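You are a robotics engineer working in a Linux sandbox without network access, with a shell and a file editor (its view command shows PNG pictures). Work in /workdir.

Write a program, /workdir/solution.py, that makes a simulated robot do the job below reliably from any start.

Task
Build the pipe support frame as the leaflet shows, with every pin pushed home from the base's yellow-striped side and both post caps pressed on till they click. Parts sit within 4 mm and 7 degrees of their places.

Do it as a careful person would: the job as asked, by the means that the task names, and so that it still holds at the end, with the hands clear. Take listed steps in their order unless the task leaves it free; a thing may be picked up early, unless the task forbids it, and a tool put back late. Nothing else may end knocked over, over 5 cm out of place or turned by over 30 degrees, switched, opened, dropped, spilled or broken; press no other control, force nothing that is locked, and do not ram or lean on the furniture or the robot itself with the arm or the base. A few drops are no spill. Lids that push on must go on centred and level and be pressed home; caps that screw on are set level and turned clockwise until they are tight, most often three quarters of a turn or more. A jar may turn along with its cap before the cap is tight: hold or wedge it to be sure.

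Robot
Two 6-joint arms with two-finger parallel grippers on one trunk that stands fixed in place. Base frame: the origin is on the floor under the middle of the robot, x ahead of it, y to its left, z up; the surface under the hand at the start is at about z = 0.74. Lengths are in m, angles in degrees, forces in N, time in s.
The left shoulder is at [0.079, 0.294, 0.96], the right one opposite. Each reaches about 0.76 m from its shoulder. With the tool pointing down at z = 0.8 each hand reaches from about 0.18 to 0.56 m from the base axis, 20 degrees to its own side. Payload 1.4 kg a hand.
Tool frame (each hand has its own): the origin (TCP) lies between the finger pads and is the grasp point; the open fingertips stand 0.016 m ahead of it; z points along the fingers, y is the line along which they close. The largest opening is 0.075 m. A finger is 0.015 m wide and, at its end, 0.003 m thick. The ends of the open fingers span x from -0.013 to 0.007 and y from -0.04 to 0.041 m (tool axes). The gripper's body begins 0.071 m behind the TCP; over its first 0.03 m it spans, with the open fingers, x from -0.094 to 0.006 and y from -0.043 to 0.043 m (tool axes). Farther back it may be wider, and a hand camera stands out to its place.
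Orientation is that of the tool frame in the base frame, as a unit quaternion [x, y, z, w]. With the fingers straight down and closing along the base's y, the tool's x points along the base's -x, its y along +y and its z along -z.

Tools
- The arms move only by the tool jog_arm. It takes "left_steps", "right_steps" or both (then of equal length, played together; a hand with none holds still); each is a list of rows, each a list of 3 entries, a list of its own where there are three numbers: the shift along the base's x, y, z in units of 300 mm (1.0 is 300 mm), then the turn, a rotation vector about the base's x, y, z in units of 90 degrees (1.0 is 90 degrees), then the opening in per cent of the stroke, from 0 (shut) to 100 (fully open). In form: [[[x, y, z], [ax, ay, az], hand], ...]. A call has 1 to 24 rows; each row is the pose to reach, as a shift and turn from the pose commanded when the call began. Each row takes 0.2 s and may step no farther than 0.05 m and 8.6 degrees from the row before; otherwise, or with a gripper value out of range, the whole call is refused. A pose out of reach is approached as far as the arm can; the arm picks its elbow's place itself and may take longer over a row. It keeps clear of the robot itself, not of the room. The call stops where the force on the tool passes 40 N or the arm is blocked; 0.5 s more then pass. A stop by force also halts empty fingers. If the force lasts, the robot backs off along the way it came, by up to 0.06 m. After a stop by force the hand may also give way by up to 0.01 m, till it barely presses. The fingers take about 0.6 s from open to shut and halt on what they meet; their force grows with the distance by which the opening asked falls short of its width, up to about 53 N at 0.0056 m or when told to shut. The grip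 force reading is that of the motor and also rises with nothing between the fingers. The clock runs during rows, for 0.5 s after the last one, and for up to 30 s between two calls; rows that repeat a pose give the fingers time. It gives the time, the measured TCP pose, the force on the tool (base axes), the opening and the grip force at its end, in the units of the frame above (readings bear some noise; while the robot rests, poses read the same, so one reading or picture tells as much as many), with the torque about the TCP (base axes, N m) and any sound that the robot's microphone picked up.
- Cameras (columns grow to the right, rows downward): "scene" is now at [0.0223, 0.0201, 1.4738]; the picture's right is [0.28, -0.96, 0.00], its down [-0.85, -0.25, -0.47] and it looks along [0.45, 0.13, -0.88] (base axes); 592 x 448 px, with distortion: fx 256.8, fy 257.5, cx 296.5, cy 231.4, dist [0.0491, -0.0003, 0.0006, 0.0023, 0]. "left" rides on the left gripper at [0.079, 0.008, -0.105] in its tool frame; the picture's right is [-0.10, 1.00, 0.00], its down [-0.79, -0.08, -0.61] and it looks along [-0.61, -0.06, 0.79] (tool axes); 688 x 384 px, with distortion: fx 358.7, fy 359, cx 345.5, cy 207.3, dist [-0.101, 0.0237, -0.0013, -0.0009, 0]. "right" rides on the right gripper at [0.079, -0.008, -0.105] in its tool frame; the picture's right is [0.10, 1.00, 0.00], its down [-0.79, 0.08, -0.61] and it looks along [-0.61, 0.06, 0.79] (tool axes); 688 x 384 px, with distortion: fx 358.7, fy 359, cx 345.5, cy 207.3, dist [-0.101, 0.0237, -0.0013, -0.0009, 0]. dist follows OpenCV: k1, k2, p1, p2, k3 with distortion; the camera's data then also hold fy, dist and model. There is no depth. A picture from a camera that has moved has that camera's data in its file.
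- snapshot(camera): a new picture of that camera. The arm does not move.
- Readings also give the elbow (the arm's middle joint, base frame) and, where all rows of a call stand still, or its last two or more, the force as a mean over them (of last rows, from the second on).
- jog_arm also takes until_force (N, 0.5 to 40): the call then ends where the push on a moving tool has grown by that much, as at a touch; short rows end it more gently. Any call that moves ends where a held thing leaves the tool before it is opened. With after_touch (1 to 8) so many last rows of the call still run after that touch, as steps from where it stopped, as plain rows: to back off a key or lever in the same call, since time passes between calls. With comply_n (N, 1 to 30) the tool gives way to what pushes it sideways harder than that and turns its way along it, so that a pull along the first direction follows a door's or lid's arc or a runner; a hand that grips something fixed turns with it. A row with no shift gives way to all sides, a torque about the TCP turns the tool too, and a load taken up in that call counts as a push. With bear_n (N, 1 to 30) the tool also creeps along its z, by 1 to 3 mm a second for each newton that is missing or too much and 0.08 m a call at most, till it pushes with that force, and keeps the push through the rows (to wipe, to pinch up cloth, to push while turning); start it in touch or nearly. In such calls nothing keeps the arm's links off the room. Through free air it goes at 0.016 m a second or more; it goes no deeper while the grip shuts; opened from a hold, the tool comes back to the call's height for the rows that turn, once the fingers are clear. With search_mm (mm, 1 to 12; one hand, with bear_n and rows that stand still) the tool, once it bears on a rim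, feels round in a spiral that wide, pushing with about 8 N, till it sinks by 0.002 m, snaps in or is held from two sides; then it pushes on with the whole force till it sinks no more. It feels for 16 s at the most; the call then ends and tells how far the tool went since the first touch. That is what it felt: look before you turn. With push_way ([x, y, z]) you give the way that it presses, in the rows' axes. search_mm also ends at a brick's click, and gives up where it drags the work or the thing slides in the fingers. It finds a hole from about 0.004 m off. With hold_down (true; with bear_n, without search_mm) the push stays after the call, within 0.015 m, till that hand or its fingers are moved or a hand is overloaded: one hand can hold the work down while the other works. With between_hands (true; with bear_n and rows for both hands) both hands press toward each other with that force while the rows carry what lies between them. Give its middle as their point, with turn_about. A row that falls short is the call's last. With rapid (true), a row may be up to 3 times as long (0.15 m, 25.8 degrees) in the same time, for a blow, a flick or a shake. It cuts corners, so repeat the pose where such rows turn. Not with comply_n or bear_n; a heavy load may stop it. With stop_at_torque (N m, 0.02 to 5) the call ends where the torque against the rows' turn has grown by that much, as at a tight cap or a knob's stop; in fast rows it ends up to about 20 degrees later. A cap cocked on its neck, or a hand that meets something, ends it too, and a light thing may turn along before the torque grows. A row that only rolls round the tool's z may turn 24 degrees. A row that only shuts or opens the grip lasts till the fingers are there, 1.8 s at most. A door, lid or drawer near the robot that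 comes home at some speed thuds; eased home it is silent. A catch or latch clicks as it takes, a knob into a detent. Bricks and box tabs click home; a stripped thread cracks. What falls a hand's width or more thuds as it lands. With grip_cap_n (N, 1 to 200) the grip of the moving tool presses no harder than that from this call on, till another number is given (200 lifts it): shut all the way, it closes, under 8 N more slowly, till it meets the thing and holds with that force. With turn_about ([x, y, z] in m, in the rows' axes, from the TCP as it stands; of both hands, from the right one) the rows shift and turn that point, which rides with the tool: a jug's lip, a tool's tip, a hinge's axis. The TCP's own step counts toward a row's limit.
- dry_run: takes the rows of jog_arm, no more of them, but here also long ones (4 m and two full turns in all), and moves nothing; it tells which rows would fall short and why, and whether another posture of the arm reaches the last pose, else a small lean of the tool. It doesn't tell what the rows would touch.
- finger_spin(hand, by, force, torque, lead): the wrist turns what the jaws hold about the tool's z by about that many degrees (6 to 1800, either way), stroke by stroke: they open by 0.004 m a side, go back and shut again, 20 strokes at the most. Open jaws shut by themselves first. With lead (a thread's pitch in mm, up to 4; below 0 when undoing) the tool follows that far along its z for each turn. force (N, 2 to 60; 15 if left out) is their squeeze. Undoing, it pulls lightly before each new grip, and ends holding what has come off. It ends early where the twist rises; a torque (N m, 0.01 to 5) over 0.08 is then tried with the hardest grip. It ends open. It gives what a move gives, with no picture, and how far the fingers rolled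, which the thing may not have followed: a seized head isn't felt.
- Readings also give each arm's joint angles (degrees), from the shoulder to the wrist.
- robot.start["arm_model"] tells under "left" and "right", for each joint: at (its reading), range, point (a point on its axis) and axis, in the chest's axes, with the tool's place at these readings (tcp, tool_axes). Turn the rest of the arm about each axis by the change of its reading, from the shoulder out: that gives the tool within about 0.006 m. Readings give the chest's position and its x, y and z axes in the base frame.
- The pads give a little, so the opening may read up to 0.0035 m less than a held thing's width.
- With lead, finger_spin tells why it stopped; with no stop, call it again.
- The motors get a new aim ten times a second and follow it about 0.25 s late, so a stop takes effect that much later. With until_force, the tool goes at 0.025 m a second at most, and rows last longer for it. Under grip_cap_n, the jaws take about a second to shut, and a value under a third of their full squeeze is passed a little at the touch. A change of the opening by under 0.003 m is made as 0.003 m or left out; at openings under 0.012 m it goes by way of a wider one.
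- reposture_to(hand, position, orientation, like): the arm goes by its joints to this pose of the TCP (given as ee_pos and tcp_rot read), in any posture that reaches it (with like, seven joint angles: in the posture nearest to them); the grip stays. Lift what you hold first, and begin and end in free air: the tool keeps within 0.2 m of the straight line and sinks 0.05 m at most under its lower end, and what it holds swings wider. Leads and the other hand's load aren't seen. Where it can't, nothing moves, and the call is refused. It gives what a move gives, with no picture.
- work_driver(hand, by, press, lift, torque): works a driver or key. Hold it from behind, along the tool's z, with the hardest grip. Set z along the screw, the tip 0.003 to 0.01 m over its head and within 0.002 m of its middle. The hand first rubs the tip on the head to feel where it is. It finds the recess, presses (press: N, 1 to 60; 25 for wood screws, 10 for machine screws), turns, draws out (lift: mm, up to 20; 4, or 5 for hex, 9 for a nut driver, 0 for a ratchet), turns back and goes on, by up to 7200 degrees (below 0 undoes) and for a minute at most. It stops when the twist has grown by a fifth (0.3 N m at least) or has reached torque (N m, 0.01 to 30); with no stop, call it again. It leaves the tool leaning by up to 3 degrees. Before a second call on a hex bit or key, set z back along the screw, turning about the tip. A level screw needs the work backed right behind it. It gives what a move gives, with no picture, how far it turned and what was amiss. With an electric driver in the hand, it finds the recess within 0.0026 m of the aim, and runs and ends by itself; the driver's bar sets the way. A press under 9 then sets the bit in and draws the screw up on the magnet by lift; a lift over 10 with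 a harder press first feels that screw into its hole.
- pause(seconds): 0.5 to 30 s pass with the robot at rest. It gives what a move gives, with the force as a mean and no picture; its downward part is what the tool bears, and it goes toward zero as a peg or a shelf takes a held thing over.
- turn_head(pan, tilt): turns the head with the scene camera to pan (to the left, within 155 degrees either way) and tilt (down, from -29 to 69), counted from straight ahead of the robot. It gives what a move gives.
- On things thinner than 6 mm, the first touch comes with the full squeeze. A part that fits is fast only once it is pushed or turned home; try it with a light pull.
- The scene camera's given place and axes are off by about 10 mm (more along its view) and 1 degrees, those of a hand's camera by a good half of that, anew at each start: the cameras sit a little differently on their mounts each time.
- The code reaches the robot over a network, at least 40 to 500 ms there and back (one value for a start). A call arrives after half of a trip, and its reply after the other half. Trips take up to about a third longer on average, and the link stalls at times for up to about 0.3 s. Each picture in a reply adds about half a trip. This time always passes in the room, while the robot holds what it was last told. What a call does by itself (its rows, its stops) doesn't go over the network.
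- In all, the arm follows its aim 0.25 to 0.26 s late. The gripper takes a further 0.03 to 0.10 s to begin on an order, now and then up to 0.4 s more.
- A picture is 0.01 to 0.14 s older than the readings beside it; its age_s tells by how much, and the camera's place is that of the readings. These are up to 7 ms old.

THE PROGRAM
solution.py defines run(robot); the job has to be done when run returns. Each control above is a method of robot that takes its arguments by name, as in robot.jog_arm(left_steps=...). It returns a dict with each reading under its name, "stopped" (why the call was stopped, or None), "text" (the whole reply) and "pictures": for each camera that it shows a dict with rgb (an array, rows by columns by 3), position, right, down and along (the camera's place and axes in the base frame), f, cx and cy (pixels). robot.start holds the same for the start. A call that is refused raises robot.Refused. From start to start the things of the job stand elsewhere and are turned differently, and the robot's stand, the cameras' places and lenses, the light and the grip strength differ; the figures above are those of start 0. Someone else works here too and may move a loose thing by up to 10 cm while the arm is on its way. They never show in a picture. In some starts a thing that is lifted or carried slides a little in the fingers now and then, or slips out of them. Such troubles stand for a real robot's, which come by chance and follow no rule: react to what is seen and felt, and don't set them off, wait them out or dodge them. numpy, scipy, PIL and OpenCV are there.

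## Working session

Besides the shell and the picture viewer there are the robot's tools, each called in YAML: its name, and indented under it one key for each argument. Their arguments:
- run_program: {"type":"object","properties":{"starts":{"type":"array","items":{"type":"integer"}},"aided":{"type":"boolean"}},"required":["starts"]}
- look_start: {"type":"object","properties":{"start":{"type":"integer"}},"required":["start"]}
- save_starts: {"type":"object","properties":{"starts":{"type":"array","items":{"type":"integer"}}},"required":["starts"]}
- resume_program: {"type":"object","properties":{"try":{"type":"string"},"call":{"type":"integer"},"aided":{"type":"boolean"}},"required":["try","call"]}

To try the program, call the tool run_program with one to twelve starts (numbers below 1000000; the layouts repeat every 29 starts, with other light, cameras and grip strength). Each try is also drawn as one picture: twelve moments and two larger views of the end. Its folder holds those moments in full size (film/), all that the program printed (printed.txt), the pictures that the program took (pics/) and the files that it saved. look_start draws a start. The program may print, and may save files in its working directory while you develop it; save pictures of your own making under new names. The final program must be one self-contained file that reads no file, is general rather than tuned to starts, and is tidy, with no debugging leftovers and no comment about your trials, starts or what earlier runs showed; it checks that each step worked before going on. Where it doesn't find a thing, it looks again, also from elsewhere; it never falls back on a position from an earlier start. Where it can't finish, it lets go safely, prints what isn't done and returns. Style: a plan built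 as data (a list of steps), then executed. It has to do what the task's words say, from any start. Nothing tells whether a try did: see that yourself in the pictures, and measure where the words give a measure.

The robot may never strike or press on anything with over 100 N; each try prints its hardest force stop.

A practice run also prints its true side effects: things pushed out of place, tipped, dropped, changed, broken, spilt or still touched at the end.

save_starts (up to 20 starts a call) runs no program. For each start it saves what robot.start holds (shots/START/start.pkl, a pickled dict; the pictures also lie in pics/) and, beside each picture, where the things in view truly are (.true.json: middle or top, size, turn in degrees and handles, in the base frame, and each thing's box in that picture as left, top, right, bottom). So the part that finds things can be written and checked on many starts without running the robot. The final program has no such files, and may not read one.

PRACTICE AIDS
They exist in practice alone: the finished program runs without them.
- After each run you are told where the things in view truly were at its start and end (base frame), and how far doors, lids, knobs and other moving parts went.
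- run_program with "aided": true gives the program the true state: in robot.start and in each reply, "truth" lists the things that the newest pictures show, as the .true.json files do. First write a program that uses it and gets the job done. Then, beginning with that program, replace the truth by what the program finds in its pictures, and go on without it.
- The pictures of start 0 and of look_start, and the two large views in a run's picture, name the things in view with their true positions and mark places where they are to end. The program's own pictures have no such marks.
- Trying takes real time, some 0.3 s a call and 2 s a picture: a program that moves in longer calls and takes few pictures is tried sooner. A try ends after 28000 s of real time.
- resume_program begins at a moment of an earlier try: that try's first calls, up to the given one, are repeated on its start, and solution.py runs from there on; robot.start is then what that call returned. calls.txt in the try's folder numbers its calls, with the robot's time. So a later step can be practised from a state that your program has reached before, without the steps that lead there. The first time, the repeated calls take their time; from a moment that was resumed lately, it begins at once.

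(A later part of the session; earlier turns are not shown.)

```bash
cd /workdir && cat src/55_bench.py src/65_survey.py; cat /tmp/e.py
```

```text
# ---------------------------------------------------------------- the bench: things, arms and cameras

FIT_FLOOR = spread(0.3, 0.1)
MOUNT_DOUBT = spread((5, 4, 6), 0.6)
NUDGED = spread((25, 25, 0.3), (0.05, 0.05, 12))
SUPPORT = {"base": 0.5, "post": 0.5, "bar": 0.5, "pin": 0.5, "cradle": 0.55, "cap": 0.5, "rack": 0.4, "holder": 0.4,
           "leaflet": 0.5}


def size_of(cov):
    """How far off, in m, a point some 2 cm from a pose's origin may be."""
    return np.sqrt(np.diag(cov) @ [1, 1, 1, 4e-4, 4e-4, 4e-4] / 3)


class Thing:
    """A thing on the bench. The belief holds its pose in its parent's axes: an arm's, the base's, or the room's.

    Its credit is 1 once it has been seen from close by, and falls below 0 when it is missed.
    """

    def __init__(self, kind):
        self.kind, self.shape, self.parent, self.credit = kind, SHAPES[kind], None, 0
        self.lie, self.tried = None, []

    @property
    def loose(self):
        return self.parent is None and self.kind in GRIPS

    def distrust(self):
        self.credit = min(self.credit, 0)


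class Bench:
    def __init__(self, robot):
        self.robot, self.belief, self.rng = robot, Belief(), np.random.default_rng(0)
        self.things, self.keep_out, self.caution, self.clicked = [], [], 1.6, False
        self.arms = [Arm(self, "left", 1), Arm(self, "right", -1)]
        carriers = {"scene": None, **{arm.name: arm for arm in self.arms}}
        self.lenses = {name: Picture(robot.start["pictures"][name], arm) for name, arm in carriers.items()}
        self.table_edges = None
        self.belief.set("scene", np.eye(4), spread((6, 6, 11), 0.9))
        for arm in self.arms:
            arm.take_in(robot.start)
            arm.command = arm.joints
            near_enough = Fit(arm.reading, np.diag([1 / 0.007 ** 2] * 3 + [0] * 3))
            self.belief.learn(arm.guess(), near_enough, FIT_FLOOR)

    def other(self, arm):
        return self.arms[arm is self.arms[0]]

    def of_kind(self, kind):
        return [thing for thing in self.things if thing.kind == kind]

    def guess(self, thing):
        if isinstance(thing, Arm):
            return thing.guess()
        return self.guess(thing.parent) @ self.belief[thing] if thing.parent else self.belief[thing]

    def place(self, thing):
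        if isinstance(thing, Arm):
            return thing.tool
        return self.place(thing.parent) @ self.belief.means[thing] if thing.parent else self.belief.means[thing]

    def put(self, thing, parent, place, cov):
        """From now on the thing stands at place in its parent's axes."""
        for arm in self.arms:
            arm.load = thing if arm is parent else None if arm.load is thing else arm.load
        thing.parent = parent
        self.belief.set(thing, place, cov)
        if thing not in self.things:
            self.things.append(thing)
        return thing

    def lose(self, thing):
        """Forgets a thing that is no longer where it was."""
        self.put(thing, None, np.eye(4), spread(0, 0))
        self.things.remove(thing)

    def bodies(self, things):
        return [(self.place(thing), thing.shape.bulk) for thing in things]

    def obstacles(self, arm=None, but=(), more=(), arms=True):
        """All that the arm has to keep clear of, but for some things, and with more bodies."""
        bodies = self.bodies(thing for thing in self.things if thing not in but and not (arm and thing.parent is arm))
        others = self.other(arm).bodies() if arm and arms else []
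        return Obstacles([(np.eye(4), ROOM), *self.keep_out, *bodies, *others, *more])

    def table_room(self, points):
        """How far inside the job's part of the table top some points lie."""
        return -(points[..., :2] @ self.table_edges[:, :2].T + self.table_edges[:, 2]).max(axis=-1)

    def gap_to_fixtures(self, thing, places):
        """The least room between a thing at some places and all that is not to be moved."""
        fixtures = self.bodies(other for other in self.things if not (other.parent or other.loose or other is thing))
        return Obstacles(self.keep_out + fixtures).room([(places.reshape(-1, 4, 4), thing.shape.skin, 0)]).min()

    def loose_in(self, bodies, within=0.012):
        """The loose parts that lie in or close by some boxes."""
        obstacles = Obstacles(bodies)
        return [part for part in self.things
                if part.loose and obstacles.room([(self.place(part)[None], part.shape.skin, 0)])[0] < within]

    def bumped(self, arms):
        """Some hands have met what they weren't to meet, which may have shifted the base or the parts round them."""
        for part in self.loose_in([arm.bodies()[0] for arm in arms], 0.04):
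            part.distrust()
        for base in self.of_kind("base"):
            self.belief.loosen(base, NUDGED / 25)

    def jog(self, paths, touching=False):
        """Leads arms through equally long runs of postures. Unless they are touching, their trims follow their lag."""
        count = len(next(iter(paths.values())))
        for first in range(0, count, 22):
            pieces = {arm: path[first:first + 22] for arm, path in paths.items()}
            reply = self.robot.jog_arm(**{arm.name + "_steps": arm.rows(piece) for arm, piece in pieces.items()})
            self.clicked |= any(sound in str(reply.get("heard")) for sound in ("snap", "click"))
            for arm in self.arms:
                arm.take_in(reply)
            cut_short = reply["stopped"] or any("hand out of reach" in key for key in reply)
            for arm, piece in pieces.items():
                arm.command = piece[-1] + arm.trim
                if cut_short:
                    arm.take_in(self.robot.pause(seconds=0.5))
                    arm.command, arm.trim = arm.joints, np.zeros(6)
                elif first + 22 >= count and not touching:
                    way = unit((arm.readings(arm.command)[0] - arm.reading)[:3, 3])
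                    arm.take_up_lag(free=arm.push(reply, way) < HELD_UP)
            if reply["stopped"]:
                self.bumped(paths)
                raise Setback(reply["stopped"])
            if cut_short:
                break
        return reply

    # ------------------------------------------------------------ seeing

    def snap(self, arm=None):
        """A picture by a hand's camera, or by the scene camera."""
        name = arm.name if arm else "scene"
        picture = self.lenses[name] = Picture(self.robot.snapshot(camera=name)["pictures"][name], arm)
        return picture

    def eye(self, picture):
        return picture.arm.camera() if picture.arm else self.belief.fixed(picture.given) @ self.belief["scene"]

    def screens(self, arm, but=()):
        """What may stand between the arm's camera and a thing, other than its own hand."""
        found = [(self.place(thing), thing.shape.solids, 0.8 * MM) for thing in self.things if thing not in but]
        for other in self.arms:
            if other is not arm:
                limbs = other.bodies()[1:]
                found.append((other.tool, hand_solids(round(other.width)), 3 * MM))
                found += [(place, [Solid(list(itertools.product(*bulk[0])))], 0) for place, bulk in limbs]
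        return found + [(np.eye(4), [STAND], 3 * MM)]

    def screen_off(self, picture, camera, screens, place, shape, slack=0.0):
        """Tells the picture which of the screens may hide a shape at place from a camera."""
        back = inverse(camera)
        picture.blockers = []
        if picture.arm:
            hand = inverse(self.belief.means[picture.arm, "camera"])
            picture.blockers.append((hand, hand_solids(round(picture.arm.width)), 1.2 * MM))
        target = apply(back @ place, shape.skin)
        seen = picture.project(target)
        low, high, far = seen.min(axis=0) - 8 - slack, seen.max(axis=0) + 8 + slack, target[:, 2].max()
        for where, solids, margin in screens:
            corners = apply(back @ where, np.vstack([solid.corners for solid in solids]))
            pixels = picture.project(corners)
            if corners[:, 2].min() < far and corners[:, 2].max() > 0 and (
                    corners[:, 2].min() < 0.02 or ((pixels.max(axis=0) > low) & (pixels.min(axis=0) < high)).all()):
                picture.blockers.append((back @ where, solids, margin))

    def match(self, picture, thing, slack=0):
        """Fits a thing in a picture; slack is the covariance of a move that it may have made."""
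        eye = self.eye(picture)
        guess = eye.inverse() @ self.guess(thing)
        self.screen_off(picture, eye.mean, self.screens(picture.arm, [thing]), self.place(thing), thing.shape, 40)
        return fit(picture, thing.shape, guess.mean, self.belief.doubt(guess) + FIT_FLOOR + slack)

    def measure(self, picture, thing):
        """Refines a thing's pose from a picture. Gives None if too little of it shows, else whether it is there."""
        found = self.match(picture, thing)
        if found.points < 12 + 15 * found.freedom:
            return None
        if found.support < SUPPORT[thing.kind] or found.worth < SUPPORT[thing.kind] - 0.04 or found.surprise > 30:
            return False
        self.belief.learn(self.eye(picture).inverse() @ self.guess(thing), found, FIT_FLOOR)
        return True

    def follow(self, pictures, thing, slack):
        """Looks whether a thing has made a move of covariance slack, and takes that over. Gives whether it has."""
        means, start = self.belief.means, self.belief.means[thing]
        back = start @ inverse(self.place(thing))
        options = [back @ self.eye(picture).mean @ self.match(picture, thing, slack).place for picture in pictures]
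        scores = []
        for option in (start, *options):
            means[thing] = option
            fits = [self.match(picture, thing, 0 if option is start else slack / 100) for picture in pictures]
            scores.append(np.mean([found.worth * found.points / (found.points + 10) for found in fits]))
        best = int(np.argmax(scores[1:]))
        moved = scores[1 + best] > max(scores[0] + 0.08, SUPPORT[thing.kind] - 0.05)
        means[thing] = options[best] if moved else start
        if moved:
            self.belief.loosen(thing, slack / 10)
        return moved

    def measure_hand(self, arm, pictures):
        """Learns how the camera sits on the hand, from the two pictures in which the fingers show best."""
        fits = []
        for picture in pictures:
            picture.blockers = []
            fits.append(fit(picture, hand_shape(round(arm.width)), inverse(MOUNTS[arm.name]), MOUNT_DOUBT, 4))
        for found in sorted(fits, key=lambda found: found.support)[-2:]:
            if found.support > 0.6:
                self.belief.learn(self.belief[arm, "camera"].inverse(), found, spread((0.7, 0.3, 1.2), 0.3))

    def look(self, arm, thing, slack, landmarks=()):
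        """Takes a picture and measures a thing that may have moved by slack; gives whether it was seen."""
        picture = self.snap(arm)
        for landmark in landmarks:
            self.measure(picture, landmark)
        self.follow([picture], thing, slack)
        if self.measure(picture, thing):
            return True
        self.belief.loosen(thing, slack / 10)
        return bool(self.measure(picture, thing))

    def viewpoints(self, arm, point, distances, more=()):
        """Tool poses, free to take, from which the arm's camera has a point in the part that the fingers leave open."""
        mount = self.belief.means[arm, "camera"]
        yaws = np.arange(-100, 101, 25) - 25 * arm.side + self.rng.uniform(-12, 12)
        tools = np.array([pose(point) @ tool_turn(yaw, pitch) @ pose(-apply(mount, unit([0, -0.22, 1]) * distance))
                          for yaw in yaws for pitch in (-15, 0, 15, 30, 45) for distance in distances])
        obstacles, margin = self.obstacles(arm, more=more), self.caution * 0.018
        cost = sum(arm.rate(tools[:, None], obstacles, opening, margin, 2 * margin) for opening in (STROKE, 20))
        joints = arm.solve(tools)
        return tools[np.isfinite(cost) & (np.abs(joints[:, 5]) < 100) & (joints[:, 2] > STRETCHED + 4)]

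    def best_view(self, arm, point, things, wanted, more=(), unlike=()):
        """The tool pose, unlike some, from which a look at the things leaves least doubt about the wanted guesses."""
        tools = self.viewpoints(arm, point, (0.17, 0.23, 0.31), more)
        tools = tools[[all(gap(tool, other)[1] > 20 for other in unlike) for tool in tools]] if len(tools) else tools
        tools = tools[self.rng.permutation(len(tools))[:36]]
        picture, mount = self.lenses[arm.name], self.belief.means[arm, "camera"]
        guesses = [self.guess(thing) for thing in things]
        screens = [self.screens(arm, [thing]) for thing in things]
        here, best = arm.joints, (np.inf, None)
        for tool, joints in zip(tools, arm.solve(tools)):
            arm.joints = joints
            eye = arm.camera().inverse()
            arm.joints = here
            slopes, noises = [], []
            for thing, guess, screen in zip(things, guesses, screens):
                self.screen_off(picture, tool @ mount, screen, guess.mean, thing.shape)
                outline = Outline(picture, thing.shape, (eye @ guess).mean)
                if len(outline.at) >= 20:
                    jacobian = outline.jacobian()
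                    slopes.append((eye @ guess).slope)
                    noises.append(np.linalg.inv((jacobian.T * outline.weight) @ jacobian + np.eye(6)) + FIT_FLOOR)
            if slopes:
                left = [self.belief.doubt_after(guess, np.vstack(slopes), block_diag(*noises)) for guess in wanted]
                score = max(map(size_of, left)) * (1 + 0.3 * np.linalg.norm((joints - here) * LEVERS))
                best = min(best, (score, tool), key=lambda pair: pair[0])
        return best[1]


# ---------------------------------------------------------------- knowing where everything is

COUNTS = {"rack": 2, "post": 2, "leaflet": 1, "base": 1, "bar": 2, "holder": 2, "cradle": 2, "cap": 2, "pin": 6}
ORDER = "rack", "pin", "leaflet", "base", "bar", "post", "holder", "cradle", "cap", "pin"
LANDMARKS = "base", "rack", "bar"
HEAD_VIEWS = (0, 58), (12, 62), (-12, 55)
GRID = 4 * MM
CLOSE = 0.48
JOB_MARGIN = 0.23
LEAST_PATCH, WIDEST_CUT = 0.01, 0.14


@dataclass
class Lie:
    """Some ways in which a kind of thing may lie."""
    rests: list
    yaws: range
    support: float      # the share of its edges that has to show
    stride: int = 1     # how coarsely to look
    tip: float = 0.05   # how far it may tip, in degrees
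    two_ways: bool = False
    keys: tuple = (0,)  # the marks of which one has to show
    tries: int = 6      # how many places are fitted
    edges: int = 40     # how many points of its edges have to be in view

    def turns(self):
        return [spin(EZ, yaw) @ rest for rest in self.rests for yaw in self.yaws]

    def doubt(self, mm):
< truncated lines 298-336 >
...90, 15), 0.65),
            Lie(RESTS["cap"][2:], range(0, 360, 15), 0.75, tip=5)],
    "pin": [Lie([RESTS["pin"][0], *map(leaning_pin, (-15, -30, 20))], range(0, 360, 10), 0.55, tip=6)],
}
HEAPED = {"bar": heaped([spin(EY, 6) @ rest for rest in RESTS["bar"]], 6, 0.66, 250, stride=2),
          "cradle": heaped(RESTS["cradle"], 15, 0.68, 90),
          "cap": heaped(RESTS["cap"], 15, 0.85, 90),
          "pin": heaped([RESTS["pin"][0], leaning_pin(-15)], 10, 0.65, 90)}
IN_RACK = Lie([np.eye(4)], range(0, 1, 3), 0.5, tip=1)


class Surveyor:
    def __init__(self, bench):
        self.bench, self.belief = bench, bench.belief
        self.head_views, self.vacated, self.upset = itertools.cycle(HEAD_VIEWS), [], False
        self.casts = {picture.arm: colour_cast(picture) for picture in bench.lenses.values()}
        self.grid = np.array([[(x, y, TABLE) for y in np.arange(-0.8, 0.8, GRID)] for x in np.arange(0.12, 0.85, GRID)])

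    def sight(self, picture):
        return Sighting(self.bench, picture, self.casts[picture.arm])

    def map_table(self, sighting):
        """Takes the table top to be the least rectangle round its wood, which the things on it may cut into patches."""
        wood = sighting.read(None, Marks(WOOD, 1, [NOWHERE]), np.eye(4), self.grid.reshape(-1, 3))[0] > 0.3
        wood = cv2.morphologyEx(wood.reshape(self.grid.shape[:2]).astype(np.uint8), cv2.MORPH_OPEN, np.ones((5, 5)))
        patches = cv2.connectedComponents(wood)[1]
        wood &= np.bincount(patches.flat)[patches] > LEAST_PATCH / GRID ** 2
        if not wood.any():
            raise Setback("the table isn't to be seen")
        groups = wood * cv2.connectedComponents(cv2.dilate(wood, np.ones((int(WIDEST_CUT / GRID),) * 2)))[1]
        top = self.grid[groups == 1 + np.bincount(groups.flat)[1:].argmax(), :2]
        self.bench.table_edges = ConvexHull(cv2.boxPoints(cv2.minAreaRect(top.astype(np.float32)))).equations

    def fence_off(self):
        """Keeps the hands off the other job, which lies beyond the left rack."""
        end = max(self.bench.place(rack)[1, 3] for rack in self.bench.of_kind("rack")) + JOB_MARGIN
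        self.bench.table_edges = np.vstack([self.bench.table_edges, (0, 1, 0.04 - end)])
        self.bench.keep_out = [(np.eye(4), np.array([((0, 1), (end, 1), (TABLE, TABLE + 0.06)),
                                                     ((0.35, 1), (end + 0.15, 1), (TABLE, TABLE + 0.3))]))]

    def candidates(self, sighting, thing):
        """For each way in which the thing may lie, the likeliest first: that way, and places that its colours suit."""
        if thing.kind == "pin":
            seats = [self.bench.place(rack) @ seat for rack in self.bench.of_kind("rack") for seat in RACK_SEATS]
            yield IN_RACK, [seat for seat in seats if np.prod(sighting.rate(thing, seat)) > 0.1]
            if len(self.bench.of_kind("post")) < COUNTS["post"]:
                return
        kinds = "base", "bar", "holder", thing.kind, {"holder": "rack", "post": "pin"}.get(thing.kind)
        others = [other for other in self.bench.things if other is not thing and other.kind in kinds]
        obstacles = Obstacles([(shift(z=-2.5 * MM) @ place, bulk) for place, bulk in self.bench.bodies(others)])
        core = 0.85 * thing.shape.skin
        for lie in LIES[thing.kind] + (HEAPED.get(thing.kind, []) if self.upset and sighting.picture.arm else []):
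            spots = self.grid[::lie.stride, ::lie.stride].reshape(-1, 3)
            places = sighting.likely_places(thing, lie, spots[self.bench.table_room(spots) > -0.03])
            apart = (place for place in places if obstacles.room([(place[None], core, 0)])[0] > -2 * MM)
            as_before = [self.bench.place(thing)] if thing.lie is lie and thing.kind in GRIPS else []
            places = itertools.chain(as_before, itertools.islice(apart, lie.tries))
            turns = (np.eye(4), REVERSALS[thing.kind]) if lie.two_ways else (np.eye(4),)
            yield lie, (place @ turn for place in places for turn in turns)

    def appraise(self, sighting, thing, lie, place):
        """Fits a thing near a place that its colours suit; gives None if the picture doesn't bear it out."""
        bench, picture, camera = self.bench, sighting.picture, sighting.camera
        sight = place[:3, 3] - camera[:3, 3]
        cov = lie.doubt(3 * lie.stride) + block_diag(np.outer(sight, sight) / 80 ** 2, spread(0, (0.7, 0.7, 0))[3:, 3:])
        bench.screen_off(picture, camera, bench.screens(picture.arm, [thing]), place, thing.shape, 20)
        shape = FULL_RACK if thing.kind == "rack" else thing.shape
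        found = fit(picture, shape, inverse(camera) @ place, in_axes(place, cov))
        score, share = sighting.rate(thing, camera @ found.place)
        close = bool(picture.arm) and np.linalg.norm(sight) < CLOSE
        needed = lie.support * (1 if picture.arm else 0 if lie is IN_RACK else 0.9)
        if share > 0.4 and score > 0.3 and found.support >= needed and found.points > lie.edges:
            lead = sighting.lead(thing, camera @ found.place) if lie.two_ways else 0
            sure = close and share > 0.6 and (lead > 0.3 or not lie.two_ways)
            return Find(found.worth + 0.5 * score + 0.3 * share + 0.2 * min(lead, 0), lie, place, found, sure)

    def search(self, sighting, thing):
        """Puts a thing where a picture shows it best; gives whether it does show it."""
        best, known = None, thing in self.bench.things and thing.kind != "leaflet"
        for lie, places in self.candidates(sighting, thing):
            finds = [find for place in places if (find := self.appraise(sighting, thing, lie, place))
                     and (find.sure or not known or gap(place, self.bench.place(thing))[0] < 0.015)]
            find = max(finds, key=lambda find: find.worth, default=None)
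            if find and (not best or find.worth > best.worth + (0.12 if find.sure else 0.25)):
                best = find
            if best and (best.worth > (1.55 if best.sure else 1.3) or lie is IN_RACK):
                break
        if best and (best.sure or not known):
            self.bench.put(thing, None, best.place, in_axes(best.place, best.lie.doubt(30)))
            guess = self.bench.eye(sighting.picture).inverse() @ self.bench.guess(thing)
            self.belief.learn(guess, best.found, FIT_FLOOR if best.sure else spread(2, 1.5))
            thing.lie, thing.credit = best.lie, int(best.sure or thing.kind in ("rack", "leaflet"))
            sighting.redraw()
        return bool(best)

    def review(self, sighting, thing):
        """Checks a thing against a picture. One that isn't sure is found afresh from close by, or given up."""
        place = self.bench.place(thing)
        score, share = sighting.rate(thing, place)
        close = sighting.picture.arm and np.linalg.norm((sighting.camera - place)[:3, 3]) < CLOSE
        if share > 0.7 and score < 0.1 and (close or not sighting.picture.arm):
            thing.credit = min(thing.credit, 0) - 1
        if share > 0.7 and thing.credit < 1 and (close or thing.kind == "leaflet") and not self.search(sighting, thing):
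            thing.credit -= 1
            if thing.credit < -2:
                self.vacated.append(place[:3, 3])
                self.bench.lose(thing)
                sighting.redraw()

    def scan(self, sighting, kinds=ORDER):
        """Checks the things of some kinds against a picture, and looks in it for those that are missing."""
        for kind in kinds:
            for thing in self.bench.of_kind(kind):
                if thing.parent is None and (kind not in ("rack", "holder") or thing.credit < 1):
                    self.review(sighting, thing)
            while sum(thing.credit >= 0 for thing in self.bench.of_kind(kind)) < COUNTS[kind]:
                if not self.search(sighting, Thing(kind)):
                    break
            if sum(thing.credit > 0 for thing in self.bench.of_kind(kind)) >= COUNTS[kind]:
                for thing in self.bench.of_kind(kind):
                    if thing.credit < 1:
                        self.bench.lose(thing)
                        sighting.redraw()

    def unknown(self):
        """The layer over the table in which things may stand unseen, and distances to look from."""
        posts = self.bench.of_kind("post")
        tall = sum(post.credit > 0 or self.bench.place(post)[2, 2] > 0.9 for post in posts) < COUNTS["post"]
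        layer = np.array([((0.17, 1), (-1, 1), (TABLE, TABLE + (POST_LENGTH * MM if tall else 0.04)))])
        return [(np.eye(4), layer)], np.array((0.36, 0.43) if tall else (0.27, 0.33))

    def overview(self):
        pan, tilt = next(self.head_views)
        self.bench.robot.turn_head(pan=pan, tilt=tilt)
        return self.sight(self.bench.snap())

    def first_look(self):
        """Takes both hands up and aside, and finds what the scene camera can."""
        for arm in self.bench.arms:
            if not arm.parked:
                arm.glide(shift(z=max(0, 0.99 - arm.tool[2, 3])) @ arm.tool)
                arm.swing(arm.solve(arm.parking))
        sighting = self.overview()
        self.map_table(sighting)
        self.scan(sighting, ["rack"])
        if self.bench.of_kind("rack"):
            self.fence_off()
        self.scan(sighting)
        for kind in ("rack", "base", "leaflet"):
            if len(self.bench.of_kind(kind)) < COUNTS[kind]:
                raise Setback(f"a {kind} isn't to be seen")

    def calibrate(self):
        """Lets each hand's camera look at the bench from unlike postures, which shows the flaws of its arm."""
        bench = self.bench
        base = bench.of_kind("base")[0]
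        for arm in bench.arms:
            bench.other(arm).park()
            rack = max(bench.of_kind("rack"), key=lambda thing: arm.side * bench.place(thing)[1, 3])
            visited, pictures, seen = [], [], 0
            for target in (base, base, rack, base, rack, base):
                layer, distances = self.unknown()
                tools = bench.viewpoints(arm, bench.place(target)[:3, 3], distances + 0.04, layer)
                joints = arm.solve(tools)
                if visited:
                    novelty = np.linalg.norm(joints[:, None] - visited, axis=2).min(axis=1)
                else:
                    novelty = -np.linalg.norm(joints - arm.joints, axis=1)
                if len(tools):
                    arm.travel(tools[novelty.argmax()], layer)
                visited.append(arm.joints)
                pictures.append(bench.snap(arm))
                if bench.measure(pictures[-1], target):
                    seen += 1
                    for thing in bench.things:
                        if thing is not target and thing.kind in LANDMARKS:
                            bench.measure(pictures[-1], thing)
            bench.measure_hand(arm, pictures)
            if seen < 3:
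                raise Setback(f"the {arm.name} hand's camera doesn't find the base")
        bench.caution = 1

    def peer_at(self, shape, place):
        """Scans a hand's picture from where as much as can be of a shape at place would show."""
        bench, point = self.bench, apply(place, shape.skin.mean(axis=0))
        there = [thing for thing in bench.things if thing.shape is shape and gap(bench.place(thing), place)[0] < MM]
        views, (layer, distances) = [], self.unknown()
        for arm in bench.arms:
            picture, screens = bench.lenses[arm.name], bench.screens(arm, there)
            tools = bench.viewpoints(arm, point, distances, layer) if arm.side * point[1] > -0.1 else []
            for tool in tools:
                camera = tool @ self.belief.means[arm, "camera"]
                bench.screen_off(picture, camera, screens, place, shape)
                share = Outline(picture, shape, inverse(camera) @ place).share
                views.append((share - 0.3 * gap(tool, arm.tool)[0] + 0.15 * bench.rng.random(), arm, tool))
        if views:
            _, arm, tool = max(views, key=lambda view: view[0])
            bench.other(arm).park()
            arm.reopen(STROKE)
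            arm.travel(tool, layer)
            picture = bench.snap(arm)
            for thing in bench.things:
                if thing.credit > 0 and thing.kind != "leaflet":
                    if bench.measure(picture, thing) is False and thing.loose:
                        thing.distrust()
            self.scan(self.sight(picture), [kind for kind in ORDER if kind != "leaflet"])

    def look_closer(self):
        """Looks at each thing that isn't sure from close by, and then all over the table while a part is missing."""
        bench = self.bench
        sweep = self.grid[33::45, ::55].reshape(-1, 3)
        sweep = sorted(sweep[bench.table_room(sweep) > -0.03], key=lambda point: point[1])
        tries = Counter()
        for _ in range(40):
            unsure = [thing for thing in bench.things if thing.credit < 1 and tries[thing] < 4]
            if unsure:
                hand = min(bench.arms, key=lambda arm: arm.parked).tool
                thing = min(unsure, key=lambda thing: gap(bench.place(thing), hand)[0])
                tries[thing] += 1
                self.peer_at(thing.shape, bench.place(thing))
            elif sweep and any(len(bench.of_kind(kind)) < COUNTS[kind] for kind in (*GRIPS, "holder")):
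                self.peer_at(SHAPES["cap"], pose((self.vacated or sweep).pop()))
            else:
                break
        self.vacated = []

    def look_round(self):
        """Takes stock anew after a setback, in which a part may have fallen."""
        self.upset = True
        self.scan(self.overview())
        self.look_closer()
exec(open('tools/rl.py').read())
def test(run,calls):
    L=load(run)
    for i in calls:
        n,k,r=L['calls'][i-1]; p=Picture(r['pictures'][k['camera']])
        fs=[f for f in L['fits'] if f['call']==i-1 and f['kind']=='bar' and not f['held']]
        if not fs: continue
        f=fs[-1]; p.blockers=[(a,[Solid(c) for c in b],m) for a,b,m in f['blockers']]; eye=L['eyes'][i-1]
        place=eye@f['place']; mid=apply(place,np.array([0,0,.015]))
        if mid[2]>.78: continue
        out=[]
        for rest in RESTS['bar']:
            P=flat_pose(*mid[:2],heading(place))@rest
            g=fit(p,SHAPES['bar'],inverse(eye)@P,in_axes(P,spread((4,4,2),(.5,.5,1))))
            out.append((round(g.worth,2),g.points,round((g.worth-.5)*g.points)))
        print(run,i,'believed','up' if abs(place[2,2])>.7 else 'side',[tuple(map(float,o)) for o in out])
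import re
for run in ['054_start438']+[d[5:] for d in sorted(glob.glob('runs/04[345]_*'))]:
    try: N=open(f'runs/{run}/notes.txt').read().split('\n')
    except: continue
    calls=[];on=0
    for l in N:
        if re.search(r'take \w+ bar .*lean (8|9|10)\d',l): on=2
        m=re.search(r'fit (\d+) (left|right) bar  n',l)
        if m and on and int(m[1]) not in calls: calls.append(int(m[1])); on-=1
    if calls: test(run,calls[:10])
```

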